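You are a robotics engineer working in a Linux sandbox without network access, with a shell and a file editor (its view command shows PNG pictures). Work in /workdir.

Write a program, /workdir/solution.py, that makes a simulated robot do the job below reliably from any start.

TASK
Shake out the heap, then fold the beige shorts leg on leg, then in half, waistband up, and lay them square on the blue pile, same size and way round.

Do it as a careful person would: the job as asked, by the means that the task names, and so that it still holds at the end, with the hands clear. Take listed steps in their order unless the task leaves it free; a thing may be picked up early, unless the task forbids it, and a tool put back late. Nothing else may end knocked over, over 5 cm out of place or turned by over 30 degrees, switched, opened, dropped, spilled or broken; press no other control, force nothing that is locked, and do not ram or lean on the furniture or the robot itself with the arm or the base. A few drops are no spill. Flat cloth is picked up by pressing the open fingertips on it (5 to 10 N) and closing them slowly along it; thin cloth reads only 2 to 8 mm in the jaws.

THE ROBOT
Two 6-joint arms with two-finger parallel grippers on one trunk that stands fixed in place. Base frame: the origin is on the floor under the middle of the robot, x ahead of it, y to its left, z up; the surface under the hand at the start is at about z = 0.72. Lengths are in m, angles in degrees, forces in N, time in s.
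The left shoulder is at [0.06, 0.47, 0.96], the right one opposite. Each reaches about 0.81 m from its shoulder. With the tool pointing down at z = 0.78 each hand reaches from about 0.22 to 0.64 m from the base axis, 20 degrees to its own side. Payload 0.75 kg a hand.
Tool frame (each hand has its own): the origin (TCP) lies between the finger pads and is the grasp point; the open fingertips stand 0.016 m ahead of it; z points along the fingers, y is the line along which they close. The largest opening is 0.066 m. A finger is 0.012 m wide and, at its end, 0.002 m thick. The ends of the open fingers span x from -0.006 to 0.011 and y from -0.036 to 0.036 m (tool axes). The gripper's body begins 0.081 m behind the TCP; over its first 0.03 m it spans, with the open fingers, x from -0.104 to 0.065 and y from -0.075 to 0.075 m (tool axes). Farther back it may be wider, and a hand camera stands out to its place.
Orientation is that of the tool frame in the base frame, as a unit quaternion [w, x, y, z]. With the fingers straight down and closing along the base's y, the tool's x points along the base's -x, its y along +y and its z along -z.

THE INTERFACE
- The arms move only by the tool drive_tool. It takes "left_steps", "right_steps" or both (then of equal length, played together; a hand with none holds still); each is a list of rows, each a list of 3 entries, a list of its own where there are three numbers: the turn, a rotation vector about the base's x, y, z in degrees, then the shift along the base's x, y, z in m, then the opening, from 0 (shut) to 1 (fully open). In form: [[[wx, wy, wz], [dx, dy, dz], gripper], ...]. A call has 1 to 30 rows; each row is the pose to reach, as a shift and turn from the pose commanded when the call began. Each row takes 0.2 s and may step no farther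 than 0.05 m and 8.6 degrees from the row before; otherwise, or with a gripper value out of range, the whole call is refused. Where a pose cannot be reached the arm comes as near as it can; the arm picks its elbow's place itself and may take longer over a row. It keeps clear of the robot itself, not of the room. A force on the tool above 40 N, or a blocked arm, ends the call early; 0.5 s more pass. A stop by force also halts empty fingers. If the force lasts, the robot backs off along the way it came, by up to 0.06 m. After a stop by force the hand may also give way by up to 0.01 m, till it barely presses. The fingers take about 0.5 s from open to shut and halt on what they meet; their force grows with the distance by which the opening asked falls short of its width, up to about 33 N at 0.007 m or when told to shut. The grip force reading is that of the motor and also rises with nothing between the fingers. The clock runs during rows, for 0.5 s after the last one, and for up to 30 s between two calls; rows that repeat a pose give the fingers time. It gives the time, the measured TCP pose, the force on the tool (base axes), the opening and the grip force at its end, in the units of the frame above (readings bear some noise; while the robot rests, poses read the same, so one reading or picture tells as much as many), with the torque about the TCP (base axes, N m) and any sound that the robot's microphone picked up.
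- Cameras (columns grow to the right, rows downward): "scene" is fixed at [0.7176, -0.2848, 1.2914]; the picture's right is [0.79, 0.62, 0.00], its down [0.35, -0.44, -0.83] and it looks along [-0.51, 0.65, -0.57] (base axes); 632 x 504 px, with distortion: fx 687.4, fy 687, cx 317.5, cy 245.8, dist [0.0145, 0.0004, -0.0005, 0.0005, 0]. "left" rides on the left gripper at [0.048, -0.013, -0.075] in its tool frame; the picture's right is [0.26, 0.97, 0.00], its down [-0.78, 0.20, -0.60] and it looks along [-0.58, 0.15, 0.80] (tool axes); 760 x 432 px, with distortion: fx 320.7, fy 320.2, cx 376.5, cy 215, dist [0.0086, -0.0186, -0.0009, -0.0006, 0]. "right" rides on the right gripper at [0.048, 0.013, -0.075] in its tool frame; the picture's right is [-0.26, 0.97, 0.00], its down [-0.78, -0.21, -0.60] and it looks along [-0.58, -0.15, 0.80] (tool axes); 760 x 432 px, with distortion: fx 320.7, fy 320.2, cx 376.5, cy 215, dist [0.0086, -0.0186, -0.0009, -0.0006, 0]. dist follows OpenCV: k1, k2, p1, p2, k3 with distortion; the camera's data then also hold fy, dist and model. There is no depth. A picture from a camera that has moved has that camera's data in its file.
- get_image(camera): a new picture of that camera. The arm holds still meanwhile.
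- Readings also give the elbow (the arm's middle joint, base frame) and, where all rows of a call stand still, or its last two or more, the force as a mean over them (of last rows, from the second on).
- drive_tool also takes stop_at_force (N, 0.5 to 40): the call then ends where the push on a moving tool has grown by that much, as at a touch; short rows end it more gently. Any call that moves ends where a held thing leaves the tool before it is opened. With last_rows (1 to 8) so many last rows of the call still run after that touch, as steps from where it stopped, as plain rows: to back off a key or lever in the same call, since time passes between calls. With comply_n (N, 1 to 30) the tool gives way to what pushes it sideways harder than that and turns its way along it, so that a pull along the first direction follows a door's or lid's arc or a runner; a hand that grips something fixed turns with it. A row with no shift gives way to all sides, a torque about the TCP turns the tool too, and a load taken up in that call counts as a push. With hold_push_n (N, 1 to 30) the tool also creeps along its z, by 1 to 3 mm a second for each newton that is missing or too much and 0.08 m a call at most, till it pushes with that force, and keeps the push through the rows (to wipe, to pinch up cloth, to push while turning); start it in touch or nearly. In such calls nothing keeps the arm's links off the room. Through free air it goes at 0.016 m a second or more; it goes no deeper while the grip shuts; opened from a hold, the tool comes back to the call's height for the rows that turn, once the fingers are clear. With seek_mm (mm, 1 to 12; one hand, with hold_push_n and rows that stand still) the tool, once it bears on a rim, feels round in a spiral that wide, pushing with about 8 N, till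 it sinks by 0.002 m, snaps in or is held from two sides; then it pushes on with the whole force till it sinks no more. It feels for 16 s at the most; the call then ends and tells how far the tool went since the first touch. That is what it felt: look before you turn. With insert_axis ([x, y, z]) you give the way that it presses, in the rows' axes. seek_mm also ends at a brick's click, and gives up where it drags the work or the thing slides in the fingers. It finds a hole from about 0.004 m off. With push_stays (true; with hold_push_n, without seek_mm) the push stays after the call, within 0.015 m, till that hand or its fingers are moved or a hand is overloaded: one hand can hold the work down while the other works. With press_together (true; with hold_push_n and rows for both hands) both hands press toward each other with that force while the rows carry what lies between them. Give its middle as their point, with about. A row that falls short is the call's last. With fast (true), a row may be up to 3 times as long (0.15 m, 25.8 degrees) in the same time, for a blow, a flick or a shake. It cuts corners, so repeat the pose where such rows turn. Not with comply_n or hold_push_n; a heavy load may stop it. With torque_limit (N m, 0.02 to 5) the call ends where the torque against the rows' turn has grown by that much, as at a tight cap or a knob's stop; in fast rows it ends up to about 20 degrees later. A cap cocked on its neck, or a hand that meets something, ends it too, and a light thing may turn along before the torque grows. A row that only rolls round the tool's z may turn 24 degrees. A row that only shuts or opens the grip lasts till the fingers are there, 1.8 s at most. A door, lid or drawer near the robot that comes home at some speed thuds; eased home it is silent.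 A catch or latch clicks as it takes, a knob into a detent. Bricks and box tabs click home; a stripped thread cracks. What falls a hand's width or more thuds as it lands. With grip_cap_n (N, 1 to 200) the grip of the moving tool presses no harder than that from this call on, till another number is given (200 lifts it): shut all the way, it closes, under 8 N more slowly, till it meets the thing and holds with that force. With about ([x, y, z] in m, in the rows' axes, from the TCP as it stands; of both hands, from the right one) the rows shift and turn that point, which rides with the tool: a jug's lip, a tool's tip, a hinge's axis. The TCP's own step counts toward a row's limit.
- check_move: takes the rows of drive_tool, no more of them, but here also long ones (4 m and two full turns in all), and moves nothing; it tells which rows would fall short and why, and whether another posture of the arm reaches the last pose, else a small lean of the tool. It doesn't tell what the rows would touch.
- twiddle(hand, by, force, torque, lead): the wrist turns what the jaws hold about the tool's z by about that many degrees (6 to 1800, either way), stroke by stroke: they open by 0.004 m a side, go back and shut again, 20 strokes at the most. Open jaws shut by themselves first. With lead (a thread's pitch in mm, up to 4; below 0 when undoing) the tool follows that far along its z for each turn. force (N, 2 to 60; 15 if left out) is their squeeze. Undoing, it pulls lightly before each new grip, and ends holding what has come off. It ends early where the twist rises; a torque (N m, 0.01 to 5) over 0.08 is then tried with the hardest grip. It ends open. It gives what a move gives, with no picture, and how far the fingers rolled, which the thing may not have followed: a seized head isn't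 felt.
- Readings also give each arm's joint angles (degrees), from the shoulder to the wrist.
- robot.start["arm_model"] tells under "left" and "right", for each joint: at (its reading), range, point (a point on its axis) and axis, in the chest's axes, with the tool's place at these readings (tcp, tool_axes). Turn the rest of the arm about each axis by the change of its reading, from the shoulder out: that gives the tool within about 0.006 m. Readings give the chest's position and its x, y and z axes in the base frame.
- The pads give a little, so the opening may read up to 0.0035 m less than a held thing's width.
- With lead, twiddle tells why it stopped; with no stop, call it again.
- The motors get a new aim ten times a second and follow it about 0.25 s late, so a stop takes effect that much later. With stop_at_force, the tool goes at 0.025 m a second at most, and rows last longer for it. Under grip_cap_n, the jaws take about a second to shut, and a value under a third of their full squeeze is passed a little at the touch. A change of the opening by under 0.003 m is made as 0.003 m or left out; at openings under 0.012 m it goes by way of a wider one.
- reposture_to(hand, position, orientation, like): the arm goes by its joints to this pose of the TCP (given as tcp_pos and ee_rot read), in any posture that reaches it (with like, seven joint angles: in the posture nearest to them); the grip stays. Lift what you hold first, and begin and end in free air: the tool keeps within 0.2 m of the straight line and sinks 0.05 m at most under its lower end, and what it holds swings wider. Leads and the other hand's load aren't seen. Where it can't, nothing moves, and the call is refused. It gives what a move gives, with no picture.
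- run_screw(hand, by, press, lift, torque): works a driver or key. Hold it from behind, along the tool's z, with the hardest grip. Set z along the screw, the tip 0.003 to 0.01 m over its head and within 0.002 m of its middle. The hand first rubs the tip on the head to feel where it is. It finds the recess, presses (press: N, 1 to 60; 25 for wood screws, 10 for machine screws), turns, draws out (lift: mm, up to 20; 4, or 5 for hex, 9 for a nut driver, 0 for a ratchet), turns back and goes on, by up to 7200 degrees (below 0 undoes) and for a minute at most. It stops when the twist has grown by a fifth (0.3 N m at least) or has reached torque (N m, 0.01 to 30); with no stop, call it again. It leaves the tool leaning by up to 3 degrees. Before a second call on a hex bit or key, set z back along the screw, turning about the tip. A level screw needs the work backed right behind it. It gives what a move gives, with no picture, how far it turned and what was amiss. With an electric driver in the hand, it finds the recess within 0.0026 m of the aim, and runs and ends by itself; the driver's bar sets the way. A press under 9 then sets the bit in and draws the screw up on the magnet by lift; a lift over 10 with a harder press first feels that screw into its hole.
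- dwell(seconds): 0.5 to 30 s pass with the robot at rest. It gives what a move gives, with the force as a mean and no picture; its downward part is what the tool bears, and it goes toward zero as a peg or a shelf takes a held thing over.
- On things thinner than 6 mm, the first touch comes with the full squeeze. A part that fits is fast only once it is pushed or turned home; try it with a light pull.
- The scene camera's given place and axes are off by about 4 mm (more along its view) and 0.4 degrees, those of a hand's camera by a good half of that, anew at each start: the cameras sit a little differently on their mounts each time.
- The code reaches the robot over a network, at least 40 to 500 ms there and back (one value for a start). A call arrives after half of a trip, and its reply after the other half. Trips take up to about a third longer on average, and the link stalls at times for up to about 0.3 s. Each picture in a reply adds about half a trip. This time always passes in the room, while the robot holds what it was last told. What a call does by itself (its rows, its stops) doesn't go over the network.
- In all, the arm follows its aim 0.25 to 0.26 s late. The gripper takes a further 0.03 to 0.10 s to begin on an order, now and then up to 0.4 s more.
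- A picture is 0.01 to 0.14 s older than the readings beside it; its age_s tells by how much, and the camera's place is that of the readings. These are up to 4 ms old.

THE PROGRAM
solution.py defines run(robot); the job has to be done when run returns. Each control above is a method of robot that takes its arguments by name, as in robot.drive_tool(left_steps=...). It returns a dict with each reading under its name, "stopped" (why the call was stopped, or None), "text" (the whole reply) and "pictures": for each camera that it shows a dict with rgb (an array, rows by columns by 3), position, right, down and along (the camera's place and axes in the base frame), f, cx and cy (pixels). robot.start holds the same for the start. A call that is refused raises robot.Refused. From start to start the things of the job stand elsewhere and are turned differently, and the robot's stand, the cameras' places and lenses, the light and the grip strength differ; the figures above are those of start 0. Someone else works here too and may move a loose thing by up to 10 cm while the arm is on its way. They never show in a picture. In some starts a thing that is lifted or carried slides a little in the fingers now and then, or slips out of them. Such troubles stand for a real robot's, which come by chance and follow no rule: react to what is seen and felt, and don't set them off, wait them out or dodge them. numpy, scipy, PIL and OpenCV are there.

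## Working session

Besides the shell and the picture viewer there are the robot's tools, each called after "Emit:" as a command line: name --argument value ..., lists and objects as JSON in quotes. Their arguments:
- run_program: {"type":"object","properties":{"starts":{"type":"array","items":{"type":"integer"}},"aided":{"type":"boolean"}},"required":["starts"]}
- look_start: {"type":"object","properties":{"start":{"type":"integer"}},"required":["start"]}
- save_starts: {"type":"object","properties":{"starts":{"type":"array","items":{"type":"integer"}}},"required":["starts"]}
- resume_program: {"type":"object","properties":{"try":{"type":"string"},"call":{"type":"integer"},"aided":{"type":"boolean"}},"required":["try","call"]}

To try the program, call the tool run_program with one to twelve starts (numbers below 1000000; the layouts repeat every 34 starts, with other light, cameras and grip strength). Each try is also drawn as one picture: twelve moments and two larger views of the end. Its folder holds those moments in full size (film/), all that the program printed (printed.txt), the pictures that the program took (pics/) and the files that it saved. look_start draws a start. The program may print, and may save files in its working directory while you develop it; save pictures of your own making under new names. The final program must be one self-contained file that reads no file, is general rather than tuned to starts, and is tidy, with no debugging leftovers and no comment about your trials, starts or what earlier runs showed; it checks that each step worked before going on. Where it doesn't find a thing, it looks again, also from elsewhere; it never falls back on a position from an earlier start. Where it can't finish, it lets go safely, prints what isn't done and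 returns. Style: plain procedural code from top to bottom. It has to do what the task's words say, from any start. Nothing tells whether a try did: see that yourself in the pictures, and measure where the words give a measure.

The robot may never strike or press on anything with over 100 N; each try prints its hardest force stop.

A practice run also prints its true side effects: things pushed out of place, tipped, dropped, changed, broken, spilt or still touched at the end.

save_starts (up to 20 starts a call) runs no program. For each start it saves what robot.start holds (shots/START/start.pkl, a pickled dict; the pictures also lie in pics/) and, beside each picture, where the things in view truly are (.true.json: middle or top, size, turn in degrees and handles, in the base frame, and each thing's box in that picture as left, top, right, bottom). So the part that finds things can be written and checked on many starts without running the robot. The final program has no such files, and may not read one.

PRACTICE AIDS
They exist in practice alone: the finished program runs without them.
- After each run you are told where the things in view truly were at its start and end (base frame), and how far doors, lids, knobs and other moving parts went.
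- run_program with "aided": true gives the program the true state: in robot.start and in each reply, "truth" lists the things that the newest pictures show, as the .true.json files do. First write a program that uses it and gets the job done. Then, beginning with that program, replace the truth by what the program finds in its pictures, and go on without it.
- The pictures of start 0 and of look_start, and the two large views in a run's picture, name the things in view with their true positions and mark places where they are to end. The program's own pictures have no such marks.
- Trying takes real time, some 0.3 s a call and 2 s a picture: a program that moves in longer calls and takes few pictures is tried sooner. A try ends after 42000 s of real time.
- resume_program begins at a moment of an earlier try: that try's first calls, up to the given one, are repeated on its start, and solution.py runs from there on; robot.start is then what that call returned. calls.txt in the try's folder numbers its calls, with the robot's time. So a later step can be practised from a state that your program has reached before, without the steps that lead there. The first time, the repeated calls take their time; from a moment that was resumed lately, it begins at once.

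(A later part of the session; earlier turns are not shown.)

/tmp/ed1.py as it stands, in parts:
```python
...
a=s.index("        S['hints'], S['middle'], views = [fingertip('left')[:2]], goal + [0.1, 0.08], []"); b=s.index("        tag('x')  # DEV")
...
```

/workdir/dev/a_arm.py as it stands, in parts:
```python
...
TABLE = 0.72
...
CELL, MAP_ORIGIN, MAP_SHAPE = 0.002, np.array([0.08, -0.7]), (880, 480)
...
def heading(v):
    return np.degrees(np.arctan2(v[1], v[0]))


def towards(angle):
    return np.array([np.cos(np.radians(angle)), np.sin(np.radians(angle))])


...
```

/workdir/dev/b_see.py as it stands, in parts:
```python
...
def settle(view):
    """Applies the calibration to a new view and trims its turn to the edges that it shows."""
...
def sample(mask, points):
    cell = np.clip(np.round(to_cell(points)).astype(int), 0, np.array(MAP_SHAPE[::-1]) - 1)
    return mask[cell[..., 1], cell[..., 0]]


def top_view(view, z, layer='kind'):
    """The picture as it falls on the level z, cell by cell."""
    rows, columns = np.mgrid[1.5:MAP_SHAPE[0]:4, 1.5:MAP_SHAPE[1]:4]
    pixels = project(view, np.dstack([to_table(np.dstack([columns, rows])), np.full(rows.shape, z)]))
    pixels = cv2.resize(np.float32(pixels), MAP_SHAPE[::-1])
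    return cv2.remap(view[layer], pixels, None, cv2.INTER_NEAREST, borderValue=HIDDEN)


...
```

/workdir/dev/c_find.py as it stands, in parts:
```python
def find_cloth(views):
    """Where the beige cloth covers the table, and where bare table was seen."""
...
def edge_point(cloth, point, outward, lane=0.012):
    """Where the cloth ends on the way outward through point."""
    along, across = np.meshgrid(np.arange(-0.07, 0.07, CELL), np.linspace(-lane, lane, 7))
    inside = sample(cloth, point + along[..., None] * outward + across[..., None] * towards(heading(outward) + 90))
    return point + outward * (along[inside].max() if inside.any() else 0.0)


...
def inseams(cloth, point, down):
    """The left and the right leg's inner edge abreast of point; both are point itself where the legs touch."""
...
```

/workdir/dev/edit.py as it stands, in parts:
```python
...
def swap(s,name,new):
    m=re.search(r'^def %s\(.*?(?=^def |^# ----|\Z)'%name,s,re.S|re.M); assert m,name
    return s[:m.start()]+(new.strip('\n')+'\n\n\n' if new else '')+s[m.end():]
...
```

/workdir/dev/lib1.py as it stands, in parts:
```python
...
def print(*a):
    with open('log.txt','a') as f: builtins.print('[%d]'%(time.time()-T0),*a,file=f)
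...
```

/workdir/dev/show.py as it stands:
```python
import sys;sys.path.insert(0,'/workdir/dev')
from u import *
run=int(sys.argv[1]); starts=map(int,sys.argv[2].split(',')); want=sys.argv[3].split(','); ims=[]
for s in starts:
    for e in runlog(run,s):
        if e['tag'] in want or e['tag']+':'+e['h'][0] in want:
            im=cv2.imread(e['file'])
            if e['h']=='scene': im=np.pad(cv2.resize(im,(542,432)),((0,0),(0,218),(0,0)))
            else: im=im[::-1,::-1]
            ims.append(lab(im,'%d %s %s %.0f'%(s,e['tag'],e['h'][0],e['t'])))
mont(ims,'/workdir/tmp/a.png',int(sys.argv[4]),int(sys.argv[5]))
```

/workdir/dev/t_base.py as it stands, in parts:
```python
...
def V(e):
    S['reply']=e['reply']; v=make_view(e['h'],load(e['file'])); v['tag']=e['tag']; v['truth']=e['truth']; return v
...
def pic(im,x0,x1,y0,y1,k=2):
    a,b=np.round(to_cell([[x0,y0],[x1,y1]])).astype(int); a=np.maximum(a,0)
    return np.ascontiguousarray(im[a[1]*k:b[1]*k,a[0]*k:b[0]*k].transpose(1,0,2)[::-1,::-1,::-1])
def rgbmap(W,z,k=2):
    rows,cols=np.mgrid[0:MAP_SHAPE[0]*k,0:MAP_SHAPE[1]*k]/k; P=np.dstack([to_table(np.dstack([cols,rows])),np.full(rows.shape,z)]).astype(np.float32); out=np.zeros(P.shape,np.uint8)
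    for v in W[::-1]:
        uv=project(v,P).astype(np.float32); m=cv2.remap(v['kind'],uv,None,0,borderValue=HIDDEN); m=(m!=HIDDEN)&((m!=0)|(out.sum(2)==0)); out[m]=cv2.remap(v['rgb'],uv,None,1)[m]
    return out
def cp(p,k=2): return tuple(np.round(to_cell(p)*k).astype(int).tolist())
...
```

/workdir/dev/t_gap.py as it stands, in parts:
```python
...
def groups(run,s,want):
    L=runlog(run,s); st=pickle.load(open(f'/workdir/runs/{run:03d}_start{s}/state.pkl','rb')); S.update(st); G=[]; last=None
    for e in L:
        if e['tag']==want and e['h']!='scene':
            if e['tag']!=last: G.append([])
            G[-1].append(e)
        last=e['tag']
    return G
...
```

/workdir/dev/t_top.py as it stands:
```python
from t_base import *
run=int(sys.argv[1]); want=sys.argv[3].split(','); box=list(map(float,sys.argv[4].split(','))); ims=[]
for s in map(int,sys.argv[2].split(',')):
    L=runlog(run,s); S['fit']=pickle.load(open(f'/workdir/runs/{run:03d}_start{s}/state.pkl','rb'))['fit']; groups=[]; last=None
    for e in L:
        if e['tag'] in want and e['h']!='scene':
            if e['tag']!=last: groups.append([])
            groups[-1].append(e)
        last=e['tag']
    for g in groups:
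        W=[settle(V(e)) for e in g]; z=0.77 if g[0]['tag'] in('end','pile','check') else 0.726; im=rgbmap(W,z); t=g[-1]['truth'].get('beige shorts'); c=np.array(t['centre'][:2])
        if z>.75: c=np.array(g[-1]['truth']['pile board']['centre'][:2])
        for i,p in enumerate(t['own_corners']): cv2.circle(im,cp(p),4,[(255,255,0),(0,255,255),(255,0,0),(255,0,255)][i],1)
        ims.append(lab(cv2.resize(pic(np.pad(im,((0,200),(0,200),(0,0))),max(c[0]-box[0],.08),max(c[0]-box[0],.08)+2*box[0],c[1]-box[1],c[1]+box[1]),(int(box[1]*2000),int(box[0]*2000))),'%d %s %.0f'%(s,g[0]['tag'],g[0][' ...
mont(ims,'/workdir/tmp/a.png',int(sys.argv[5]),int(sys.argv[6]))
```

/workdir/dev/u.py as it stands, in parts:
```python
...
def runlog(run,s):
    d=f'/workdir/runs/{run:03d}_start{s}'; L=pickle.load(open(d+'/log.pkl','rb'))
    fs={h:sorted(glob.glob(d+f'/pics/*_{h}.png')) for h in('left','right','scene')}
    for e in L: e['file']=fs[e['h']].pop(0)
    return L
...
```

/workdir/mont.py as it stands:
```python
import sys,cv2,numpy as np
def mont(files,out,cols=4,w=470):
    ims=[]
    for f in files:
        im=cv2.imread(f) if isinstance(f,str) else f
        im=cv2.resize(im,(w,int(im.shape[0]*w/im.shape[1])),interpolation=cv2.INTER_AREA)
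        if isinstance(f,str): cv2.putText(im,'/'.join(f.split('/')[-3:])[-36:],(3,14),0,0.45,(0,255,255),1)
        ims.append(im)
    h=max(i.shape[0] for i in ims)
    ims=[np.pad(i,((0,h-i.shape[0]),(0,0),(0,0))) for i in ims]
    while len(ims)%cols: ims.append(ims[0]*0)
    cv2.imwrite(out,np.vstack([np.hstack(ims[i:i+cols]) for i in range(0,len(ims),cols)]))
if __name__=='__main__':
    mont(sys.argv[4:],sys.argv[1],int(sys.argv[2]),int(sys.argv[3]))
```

View /workdir/tmp/a.png

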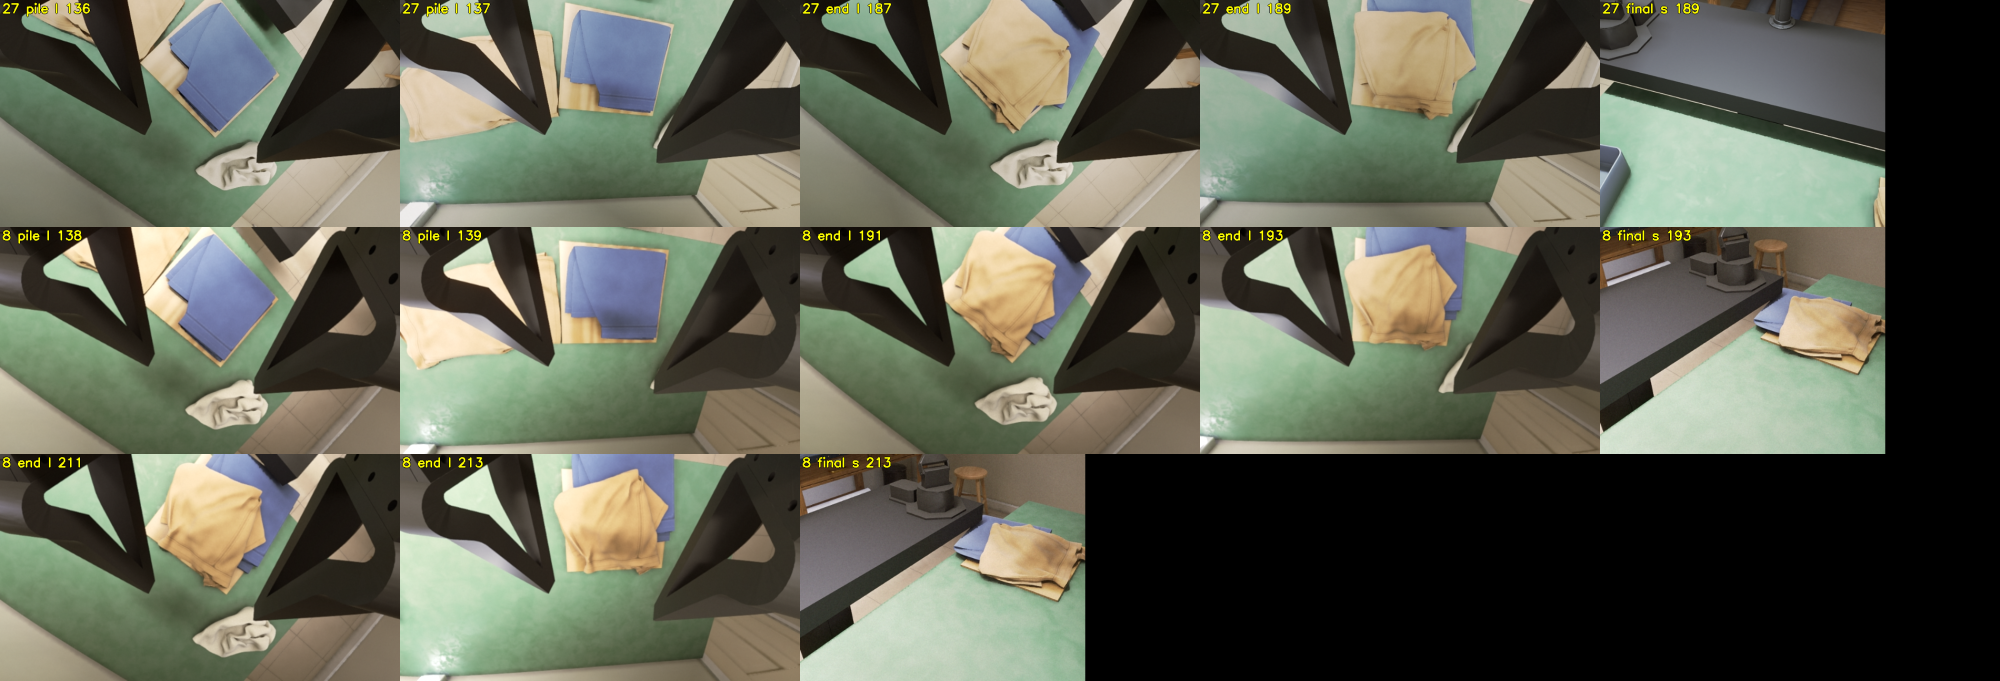

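```bash
cd /workdir; cat > dev/t_blue.py <<'E'
import sys;sys.path.insert(0,'/workdir/dev')
from u import *
run=int(sys.argv[1])
for s in map(int,sys.argv[2].split(',')):
    L=runlog(run,s); last=None
    for e in L:
        if e['tag'] in('pile','carry','end','final'):
            row={k:(v['centre'],v.get('yaw')) for k,v in e['truth'].items() if 'blue' in k or 'board' in k}
            if row!=last: print(s,e['tag'],round(e['t']),[(k[:12],v) for k,v in row.items()])
            last=row
E
python3 dev/t_blue.py 20 27,8,14,0,10,1,21,3 | cut -c1-200; ls runs/020_start27/pics | tail -5
```

```text
27 pile 136 [('folded blue ', ([0.385, 0.529, 0.752], -91.0)), ('pile board', ([0.389, 0.535, 0.724], -92.0))]
27 carry 173 [('folded blue ', ([0.385, 0.53, 0.752], -91.0)), ('pile board', ([0.389, 0.535, 0.724], -92.0))]
27 carry 176 [('folded blue ', ([0.301, 0.552, 0.751], -69.0)), ('pile board', ([0.386, 0.537, 0.724], -92.0))]
8 pile 138 [('folded blue ', ([0.391, 0.533, 0.752], -85.0)), ('pile board', ([0.394, 0.539, 0.724], -87.0))]
8 carry 180 [('folded blue ', ([0.356, 0.544, 0.752], -80.0)), ('pile board', ([0.394, 0.539, 0.724], -87.0))]
8 carry 182 [('folded blue ', ([0.311, 0.545, 0.752], -77.0)), ('pile board', ([0.394, 0.539, 0.724], -87.0))]
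8 carry 184 [('folded blue ', ([0.301, 0.544, 0.752], -78.0)), ('pile board', ([0.394, 0.539, 0.724], -87.0))]
14 pile 143 [('folded blue ', ([0.412, 0.513, 0.752], -83.0)), ('pile board', ([0.415, 0.518, 0.724], -84.0))]
14 carry 184 [('folded blue ', ([0.412, 0.513, 0.752], -83.0)), ('pile board', ([0.415, 0.519, 0.724], -84.0))]
14 carry 189 [('folded blue ', ([0.374, 0.514, 0.751], -74.0)), ('pile board', ([0.415, 0.519, 0.724], -84.0))]
14 carry 191 [('folded blue ', ([0.363, 0.513, 0.751], -74.0)), ('pile board', ([0.414, 0.519, 0.724], -84.0))]
14 carry 194 [('folded blue ', ([0.325, 0.516, 0.751], -75.0)), ('pile board', ([0.414, 0.519, 0.724], -84.0))]
0 pile 142 [('folded blue ', ([0.417, 0.541, 0.752], -74.0)), ('pile board', ([0.419, 0.547, 0.724], -76.0))]
0 carry 180 [('folded blue ', ([0.416, 0.541, 0.752], -74.0)), ('pile board', ([0.419, 0.547, 0.724], -76.0))]
10 pile 143 [('folded blue ', ([0.421, 0.46, 0.752], -89.0)), ('pile board', ([0.425, 0.465, 0.724], -90.0))]
10 carry 185 [('folded blue ', ([0.421, 0.461, 0.752], -89.0)), ('pile board', ([0.425, 0.465, 0.724], -90.0))]
10 carry 189 [('folded blue ', ([0.421, 0.461, 0.752], -89.0)), ('pile board', ([0.425, 0.466, 0.724], -90.0))]
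10 carry 218 [('folded blue ', ([0.435, 0.454, 0.752], -87.0)), ('pile board', ([0.438, 0.459, 0.724], -89.0))]
1 pile 147 [('folded blue ', ([0.401, 0.532, 0.752], -90.0)), ('pile board', ([0.405, 0.537, 0.724], -92.0))]
1 carry 194 [('folded blue ', ([0.401, 0.532, 0.752], -90.0)), ('pile board', ([0.405, 0.537, 0.724], -91.0))]
1 carry 196 [('folded blue ', ([0.401, 0.533, 0.752], -90.0)), ('pile board', ([0.405, 0.537, 0.724], -91.0))]
1 carry 199 [('folded blue ', ([0.4, 0.533, 0.752], -90.0)), ('pile board', ([0.405, 0.537, 0.724], -91.0))]
21 pile 164 [('folded blue ', ([0.408, 0.644, 0.752], -92.0)), ('pile board', ([0.412, 0.649, 0.724], -94.0))]
21 carry 222 [('folded blue ', ([0.407, 0.644, 0.752], -92.0)), ('pile board', ([0.412, 0.649, 0.724], -94.0))]
3 pile 156 [('folded blue ', ([0.458, 0.425, 0.752], -75.0)), ('pile board', ([0.46, 0.431, 0.724], -76.0))]
3 carry 198 [('folded blue ', ([0.458, 0.426, 0.752], -75.0)), ('pile board', ([0.46, 0.431, 0.724], -76.0))]
3 carry 201 [('folded blue ', ([0.458, 0.429, 0.752], -74.0)), ('pile board', ([0.46, 0.431, 0.724], -76.0))]
147_left.png
149_left.json
149_left.png
150_scene.json
150_scene.png
```

View /workdir/runs/020_start27/film.png

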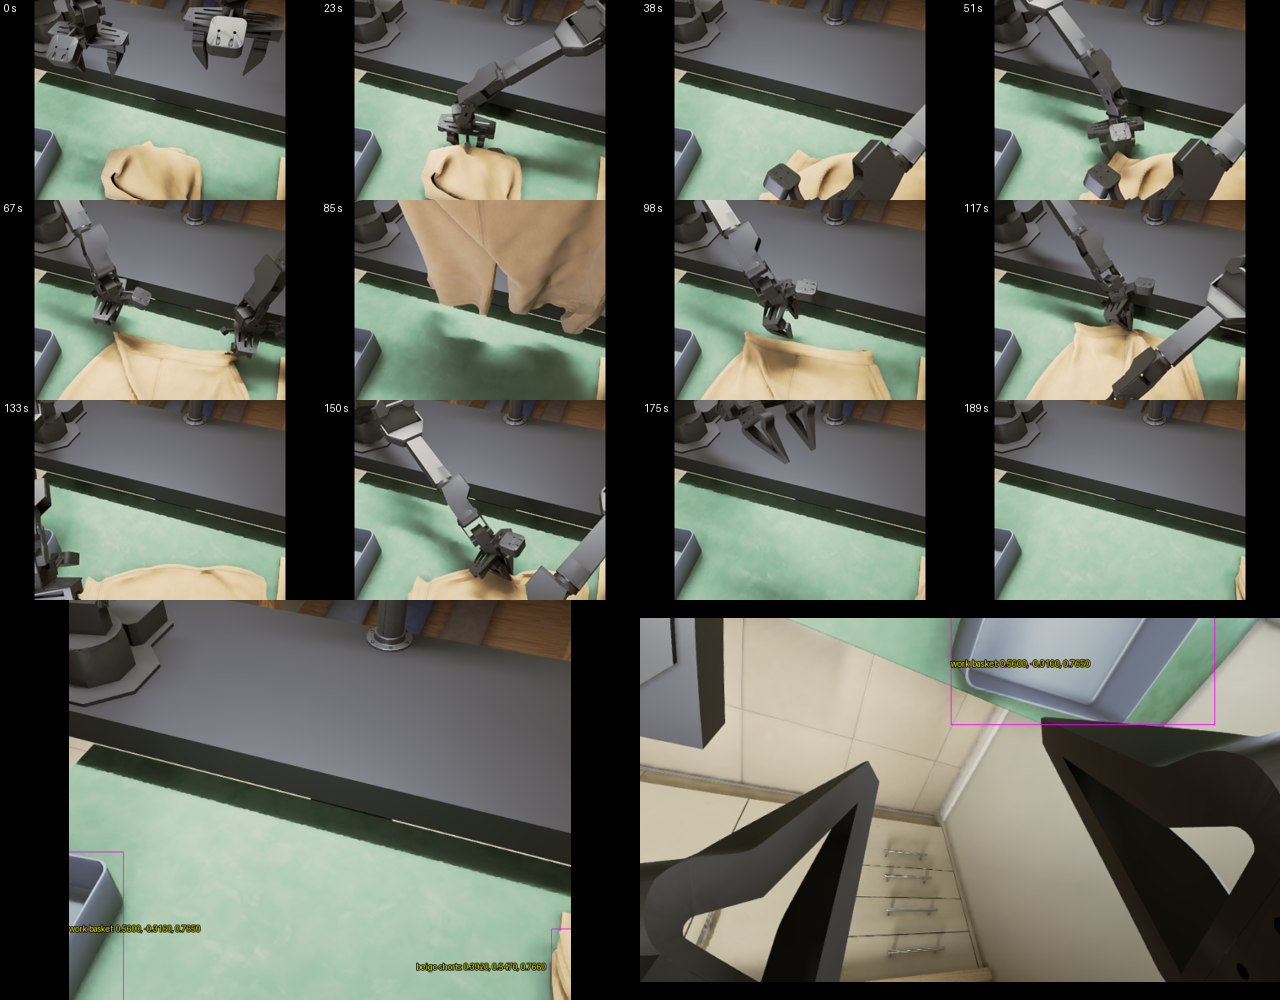

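```bash
cd /workdir; python3 dev/show.py 020 27,8,14,0 folded,carry 5 400; for r in 17 18 19; do python3 dev/t_blue.py $r $(ls runs | grep ^0${r}_ | sed 's/.*start//' | paste -sd,) 2>/dev/null | awk '{print $1,$2,$3,$7,$8,$9,$10}' | paste -sd' ' | cut -c1-1500; done
```

```text
1 pile 114 ([0.401, 0.532, 0.752], -90.0)), 17 pile 166 ([0.387, 0.389, 0.752], -101.0)), 8 pile 115 ([0.391, 0.533, 0.752], -85.0)), 8 carry 136 ([0.391, 0.534, 0.752], -85.0)),

0 pile 169 ([0.417, 0.541, 0.752], -74.0)), 0 carry 190 ([0.416, 0.541, 0.752], -74.0)), 0 carry 192 ([0.359, 0.537, 0.752], -61.0)), 0 carry 194 ([0.359, 0.537, 0.751], -61.0)), 0 carry 195 ([0.358, 0.537, 0.751], -61.0)), 1 pile 226 ([0.401, 0.532, 0.752], -90.0)), 1 carry 244 ([0.401, 0.532, 0.752], -90.0)), 1 carry 249 ([0.401, 0.533, 0.752], -90.0)), 14 pile 208 ([0.411, 0.513, 0.752], -83.0)), 14 carry 229 ([0.411, 0.514, 0.752], -83.0)), 14 carry 236 ([0.41, 0.514, 0.752], -83.0)), 27 pile 200 ([0.385, 0.529, 0.752], -91.0)), 27 carry 220 ([0.385, 0.53, 0.752], -91.0)), 8 pile 195 ([0.391, 0.533, 0.752], -85.0)), 8 carry 217 ([0.39, 0.534, 0.752], -85.0)), 8 carry 242 ([0.392, 0.533, 0.752], -85.0)),
```

View /workdir/tmp/a.png

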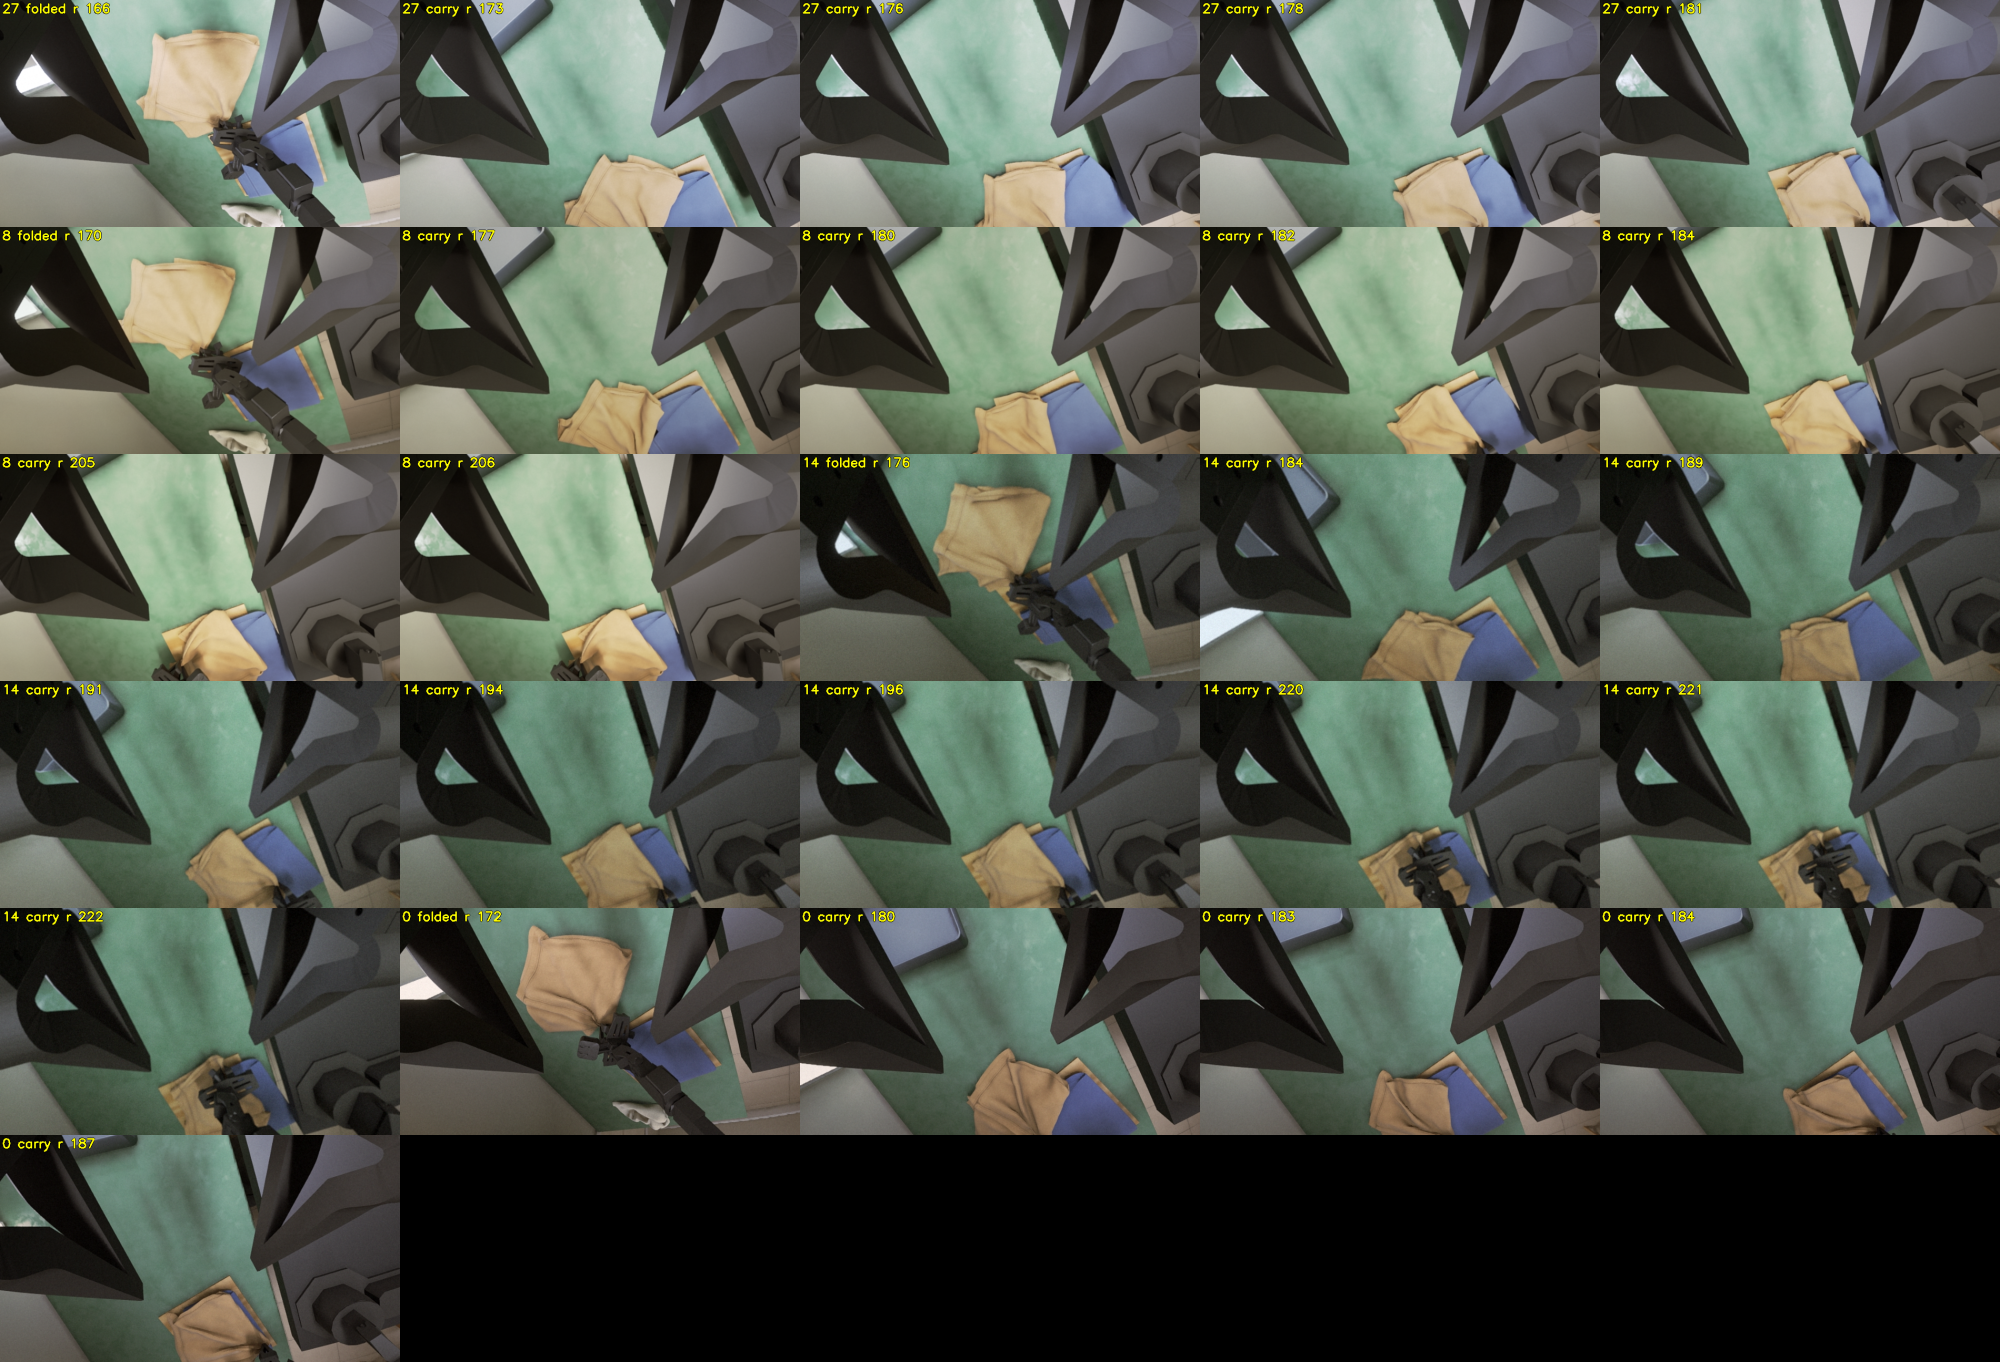

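```bash
cd /workdir/dev; cp d_job.py d_job_020.py; cp c_find.py c_find_020.py; cp a_arm.py a_arm_020.py; cat t_gap.py t_base.py t_place.py; python3 t_top.py 20 0,1,6,8,12,14,10,21,3,5,17,27 gap0 0.33,0.3 6 330
```

```text
from t_base import *
def groups(run,s,want):
    L=runlog(run,s); st=pickle.load(open(f'/workdir/runs/{run:03d}_start{s}/state.pkl','rb')); S.update(st); G=[]; last=None
    for e in L:
        if e['tag']==want and e['h']!='scene':
            if e['tag']!=last: G.append([])
            G[-1].append(e)
        last=e['tag']
    return G
if __name__=='__main__':
  for run,ss in((19,(0,1,8,12,14,10,27)),(18,(0,1,14,10,3))):
    for s in ss:
      for g in groups(run,s,'flat'):
        cloth,bare=find_cloth([settle(V(e)) for e in g]); t=g[-1]['truth']['beige shorts']; c=np.array(t['own_corners'])[:,:2]
        l,r=waist_ends(cloth,c[3],c[2]); P=np.r_[(l+r)/2,heading(l-r)-90]
        q=seen_from(P,cells_of(morph(cloth,cv2.MORPH_CLOSE,0.04)&~cloth)); q=q[(q[:,0]>.15)&(abs(q[:,1])<.13)]
        o=[]
        for u in np.arange(.22,.47,.03):
            v=q[abs(q[:,0]-u)<.003,1]; o.append('%3d/%2d'%(500*(v.max()+v.min()),1000*np.ptp(v)+2) if len(v) else '   -  ')
        print(run,s,int(g[0]['t']),'neck',(1000*seen_from(P,t['neck'][:2])).astype(int),'w',int(1000*np.linalg.norm(l-r)),' '.join(o))
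import sys,time;sys.path.insert(0,'/workdir/dev')
from u import *
import os
for f in ('a_arm','b_see','c_find'):
    if os.path.exists(f'/workdir/dev/{f}.py'): exec(compile(open(f'/workdir/dev/{f}.py').read(),f'/workdir/dev/{f}.py','exec'))
def note(*a): pass
np.set_printoptions(precision=2,suppress=True,linewidth=220,legacy='1.25')
def V(e):
    S['reply']=e['reply']; v=make_view(e['h'],load(e['file'])); v['tag']=e['tag']; v['truth']=e['truth']; return v
def setup(run,s,fresh=False):
    L=runlog(run,s); f=f'/workdir/tmp/fit_{run}_{s}.pkl'
    if os.path.exists(f) and not fresh: S['fit']=pickle.load(open(f,'rb')); return L
    W=[V(e) for e in L if e['tag'] in('start','survey')]; t=time.time()
    S['fit']={'table':guess_table(W),'scene':np.zeros(6),'left':np.zeros(12),'right':np.zeros(12)}; t0=S['fit']['table'].copy()
    calibrate(W,(0.15,0.08,0.04)); S['fit']['board']=b0=guess_board(W,fit_box(find_pile(W))); calibrate(W,(0.04,0.02))
    b=[e for e in L if e['tag']=='survey'][-1]['truth'].get('pile board'); B=S['fit']['board']
    if b: print(s,'%.1fs'%(time.time()-t),'table',S['fit']['table'].round(3),'init',((t0-S['fit']['table'])[:4]*1000).round(),'board0',((b0[:2]-b['centre'][:2])*1000).round(),'err',((B[:2]-b['centre'][:2])*1000).round(),(B[2:4]*1000).round(),round((B[4]-b['yaw']+45)%90-45,1))
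    pickle.dump(S['fit'],open(f,'wb')); return L
def pic(im,x0,x1,y0,y1,k=2):
    a,b=np.round(to_cell([[x0,y0],[x1,y1]])).astype(int); a=np.maximum(a,0)
    return np.ascontiguousarray(im[a[1]*k:b[1]*k,a[0]*k:b[0]*k].transpose(1,0,2)[::-1,::-1,::-1])
def rgbmap(W,z,k=2):
    rows,cols=np.mgrid[0:MAP_SHAPE[0]*k,0:MAP_SHAPE[1]*k]/k; P=np.dstack([to_table(np.dstack([cols,rows])),np.full(rows.shape,z)]).astype(np.float32); out=np.zeros(P.shape,np.uint8)
    for v in W[::-1]:
        uv=project(v,P).astype(np.float32); m=cv2.remap(v['kind'],uv,None,0,borderValue=HIDDEN); m=(m!=HIDDEN)&((m!=0)|(out.sum(2)==0)); out[m]=cv2.remap(v['rgb'],uv,None,1)[m]
    return out
def cp(p,k=2): return tuple(np.round(to_cell(p)*k).astype(int).tolist())
def poly(im,P,col,k=2,closed=True): cv2.polylines(im,[np.int32(np.round(to_cell(P)*k))],closed,col,1)
from t_base import *
exec(open('/workdir/dev/d_job.py').read())
def state(s):
    f=f'/workdir/tmp/st_{s}.pkl'
    if not os.path.exists(f):
        L=runlog(19,s); S.update(pickle.load(open(f'/workdir/runs/019_start{s}/state.pkl','rb')))
        W=[V(e) for e in L if e['tag'] in('start','survey')]
        for v in W: v['place'],v['axes'],_=true_camera(v,S['fit'][v['hand']])
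        S['clutter']=find_clutter(W,find_cloth(W)[0]); S['truth']=[e for e in L if e['tag']=='survey'][-1]['truth']; pickle.dump(dict(S),open(f,'wb'))
    S.update(pickle.load(open(f,'rb')))
FOLDED=np.array([[0,0],[.275,0],[.275,-.18],[.21,-.2],[.21,-.31],[0,-.28]])
if __name__=='__main__':
  ims=[]
  for s in (0,1,6,8,12,14,10,21,3,5,17,27):
    state(s); im=np.zeros((1760,960,3),np.uint8); up=lambda m:np.kron(m,np.ones((2,2)))>0
    im[up(box_mask(S['fit']['table']))]=(40,90,60); im[up(S['clutter'])]=(120,120,120); im[up(box_mask(S['fit']['board']))]=(150,110,50); im[up(box_mask(S['pile']))]=(50,60,160)
    [poly(im,box_corners(np.r_[b['centre'][:2],b['size'][:2],b['yaw']]),(255,255,255)) for n,b in S['truth'].items() if 'size' in b and 'shorts' not in n and 'board' not in n]
    d=doubled_place(); f=folded_place(); cv2.polylines(im,[np.int32(to_cell(within(d,DOUBLED))*2)],1,(255,255,0),3); cv2.polylines(im,[np.int32(to_cell(within(f,FOLDED))*2)],1,(255,80,80),3)
    c=np.r_[within(f,(.139,-.158)),f[2]]; tr,miss=tow_path(within(f,(0,-.035)),c,S['pile'][[0,1,4]]); cv2.polylines(im,[np.int32(to_cell(tr)*2)],0,(255,160,160),2)
    cv2.circle(im,cp(SHOULDER['right']),690,(0,255,255),1)
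    ac=towards(d[2]+90); ok=[edge_bite('left',d[:2],-ac,[d[2]-180],leeway=10)[2] is not None,edge_bite('right',within(d,DOUBLED[4]),ac,[d[2]],STACK_BITE,leans=range(24,46,4))[2] is not None]
    print(s,d,f,round(miss,3),ok)
    ims.append(lab(pic(im,.08,.95,-.35,.85),str(s)))
  mont(ims,'/workdir/tmp/a.png',4,400)
```

View /workdir/tmp/a.png

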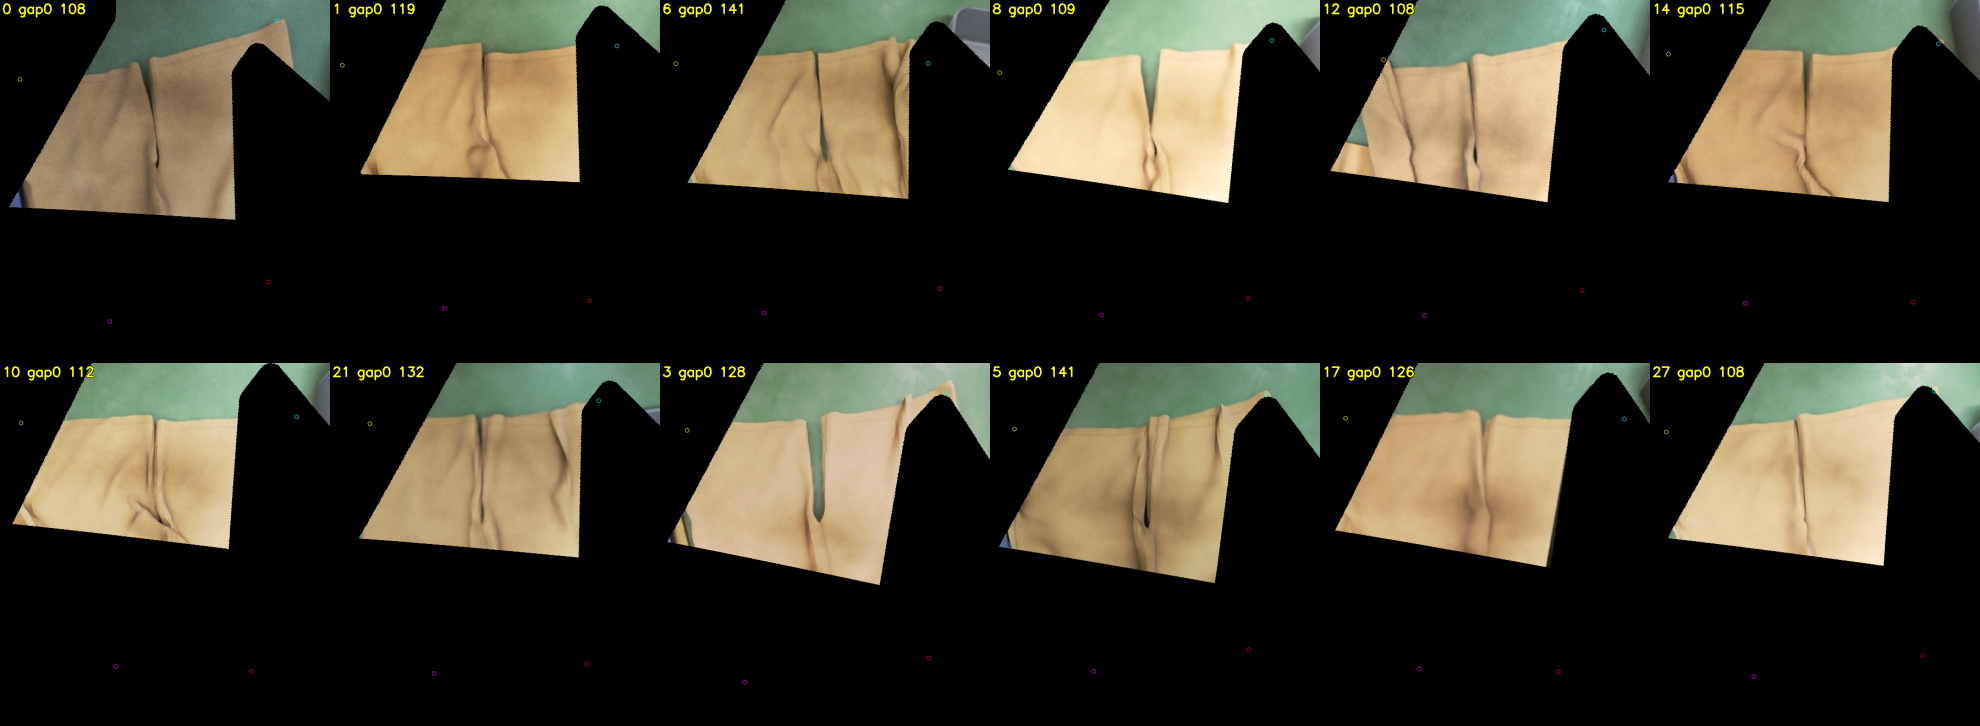

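```bash
cd /workdir/dev; cat edit.py; python3 - <<'E'
from edit import *
s=open('c_find.py').read()
s=swap(s,'inseams','''def inseams(view, point, down):
    """The left and the right leg's inner edge abreast of point: the borders of the darkest line along the legs."""
    offsets = np.arange(0.1, -0.1, -CELL)
    line = point + offsets[:, None] * towards(heading(down) + 90)
    strip = sample(top_view(view, TABLE + 0.006, 'rgb')[..., 0], line + np.arange(-0.016, 0.017, CELL)[:, None, None] * down)
    dark = cv2.morphologyEx(strip, cv2.MORPH_BLACKHAT, np.ones((1, 35))).mean(0) * (1 - (offsets / 0.1) ** 2)
    runs = np.flatnonzero(np.diff(np.r_[False, dark >= dark.max() / 2, False])).reshape(-1, 2)
    return line[max(runs, key=lambda run: (dark[run[0]:run[1]] ** 2).sum()) - [0, 1]]
''')
open('c_find.py','w').write(s)
E
cat > t_seam.py <<'E'
from t_gap import *
run=int(sys.argv[1]); ims=[]
for s in map(int,sys.argv[2].split(',')):
  for tg in ('gap0','gap1','gap2'):
   for g in groups(run,s,tg):
    W=[settle(V(e)) for e in g]; cloth,_=find_cloth(W); t=g[-1]['truth']['beige shorts']; c=np.array(t['own_corners'])[:,:2]
    down=towards(heading(c[3]-c[2])-90); hem=edge_point(cloth,(c[0]+c[1])/2,down,.07)
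    l,r=inseams(W[0],hem-.04*down,down); im=rgbmap(W,.726)
    for p in(l,r): cv2.circle(im,cp(p),2,(255,0,0),-1)
    ims.append(lab(pic(im,hem[0]-.15,hem[0]+.05,hem[1]-.15,hem[1]+.15),'%d %s %d'%(s,tg,1000*np.linalg.norm(l-r))))
mont([cv2.resize(i,(300,200)) for i in ims],'/workdir/tmp/a.png',6,300)
E
python3 t_seam.py 20 0,1,6,8,12,14,10,21,3,5,17,27
```

```text
import re
def swap(s,name,new):
    m=re.search(r'^def %s\(.*?(?=^def |^# ----|\Z)'%name,s,re.S|re.M); assert m,name
    return s[:m.start()]+(new.strip('\n')+'\n\n\n' if new else '')+s[m.end():]
def rep(s,a,b):
    assert s.count(a)==1,(s.count(a),a)
    return s.replace(a,b)
```

View /workdir/tmp/a.png

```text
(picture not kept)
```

```bash
cd /workdir/dev; python3 t_top.py 20 0,1,6,8,12,14,10,21,3,5,17,27 flat,doubled 0.33,0.37 7 280; cd ..; python3 dev/brief.py 020 0,1,6,8,12,14,10,21,3,5,17,27 2>&1 | cut -c1-260 | head -40; cat dev/brief.py dev/widths.py
```

```text
0 FLIP:180,PULL:.13,WIPES:1,RIDGE:0 fan3 F71 .364/.964 F95 .379/.982 I hem.7,.198 rest.035 gap.006 span.397/.383 D146
1 FLIP:0,PULL:.13,WIPES:0,RIDGE:1 fan3 F81 .37/.982 F105 .376/.976 I hem.709,.183 rest.035 gap.0 span.407/.393 D152
6 FLIP:0,PULL:.06,WIPES:1,RIDGE:0 fan3 F91 .373/.944 F123 .376/.94 I hem.705,.164 rest.035 gap.0 span.395/.376 D183
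8 FLIP:180,PULL:.13,WIPES:1,RIDGE:1 fan3 F72 .363/.967 F95 .372/.964 I hem.683,.106 rest.065 gap.018 span.375/.362 D142
12 FLIP:180,PULL:.13,WIPES:0,RIDGE:0 fan3 F71 .346/.935 F95 .384/.953 I hem.698,.105 rest.065 gap.0 span.379/.366 D140
14 FLIP:0,PULL:.06,WIPES:1,RIDGE:1 fan3 F75 .378/.973 F101 .38/.978 I hem.709,.145 rest.035 gap.0 span.407/.388 D148
10 FLIP:0,PULL:.13,WIPES:1,RIDGE:0 fan3 F74 .36/.962 F98 .372/.969 I hem.688,.114 rest.05 gap.0 span.4/.382 D148
21 FLIP:180,PULL:.13,WIPES:0,RIDGE:1 fan3 F86 .365/.972 F116 .371/.978 I hem.694,.148 rest.035 gap.0 span.399/.377 D169
3 FLIP:180,PULL:.06,WIPES:1,RIDGE:0 fan3 F73 .353/.927 F90 .347/.94 F114 .371/.964 I hem.725,.053 rest.185 gap.006 span.263/.247 D161
5 FLIP:0,PULL:.13,WIPES:1,RIDGE:1 fan3 fan16 fan26 fan3 F102 .372/.99 F128 .378/.993 I hem.708,.087 rest.095 gap.0 span.337/.323 D174
17 FLIP:0,PULL:.13,WIPES:0,RIDGE:0 fan3 fan16 F86 .365/.963 F112 .377/.988 I hem.709,.069 rest.095 gap.0 span.359/.341 D161
27 FLIP:180,PULL:.06,WIPES:1,RIDGE:1 fan3 F72 .363/.967 F95 .378/.977 I hem.708,.12 rest.065 gap.0 span.371/.353 D140
import re,sys
run=sys.argv[1]
for s in sys.argv[2].split(','):
    out=[]
    for l in open(f'/workdir/runs/{run}_start{s}/log.txt'):
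        m=re.match(r'\[\d+\|([\d.]+)\] +(\w+) ?(.*)',l); t,k,r=float(m[1]),m[2],m[3]; n=re.findall(r'-?\d+\.?\d*',r)
        if k=='start': out.append(re.sub(r"[' {}]",'',r.split(' ',1)[1]))
        if k=='TRUTH' and r.startswith('fan'): out.append(r.split()[0])
        if k=='VISION': out.append('WRONG')
        if k=='flat': out.append('F%d %s/%s'%(t,n[4],n[5]))
        if k=='inseams': out.append('I hem%s,%s rest%s gap%s'%(n[0],n[1],n[2],n[7]))
        if k=='span': out.append('span%s/%s'%(n[0],n[1]))
        if k=='no': out.append('NOTOOL')
        if k=='doubled': out.append('D%d'%t); break
    print(s,' '.join(out).replace('0.','.'))
import re,sys
run=sys.argv[1]
for s in sys.argv[2].split(','):
    out=[]
    for l in open(f'/workdir/runs/{run}_start{s}/log.txt'):
        m=re.match(r'\[\d+\|([\d.]+)\] (\w+) (left|right) \[(.*?)\].* w ([\d.]+) g',l)
        k=re.match(r'\[\d+\|([\d.]+)\] (flat|centre|inseams|doubled|hang|folded|fling)\b',l)
        if k: out.append(k[2][:4].upper())
        if m and m[2] in('lift',): out.append(m[3][0]+m[5])
        if m and m[2] in('hung',): out.append('('+m[5]+')')
        if 'STOPPED' in l and 'force' in l: out.append('!F')
    print(s,' '.join(out))
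```

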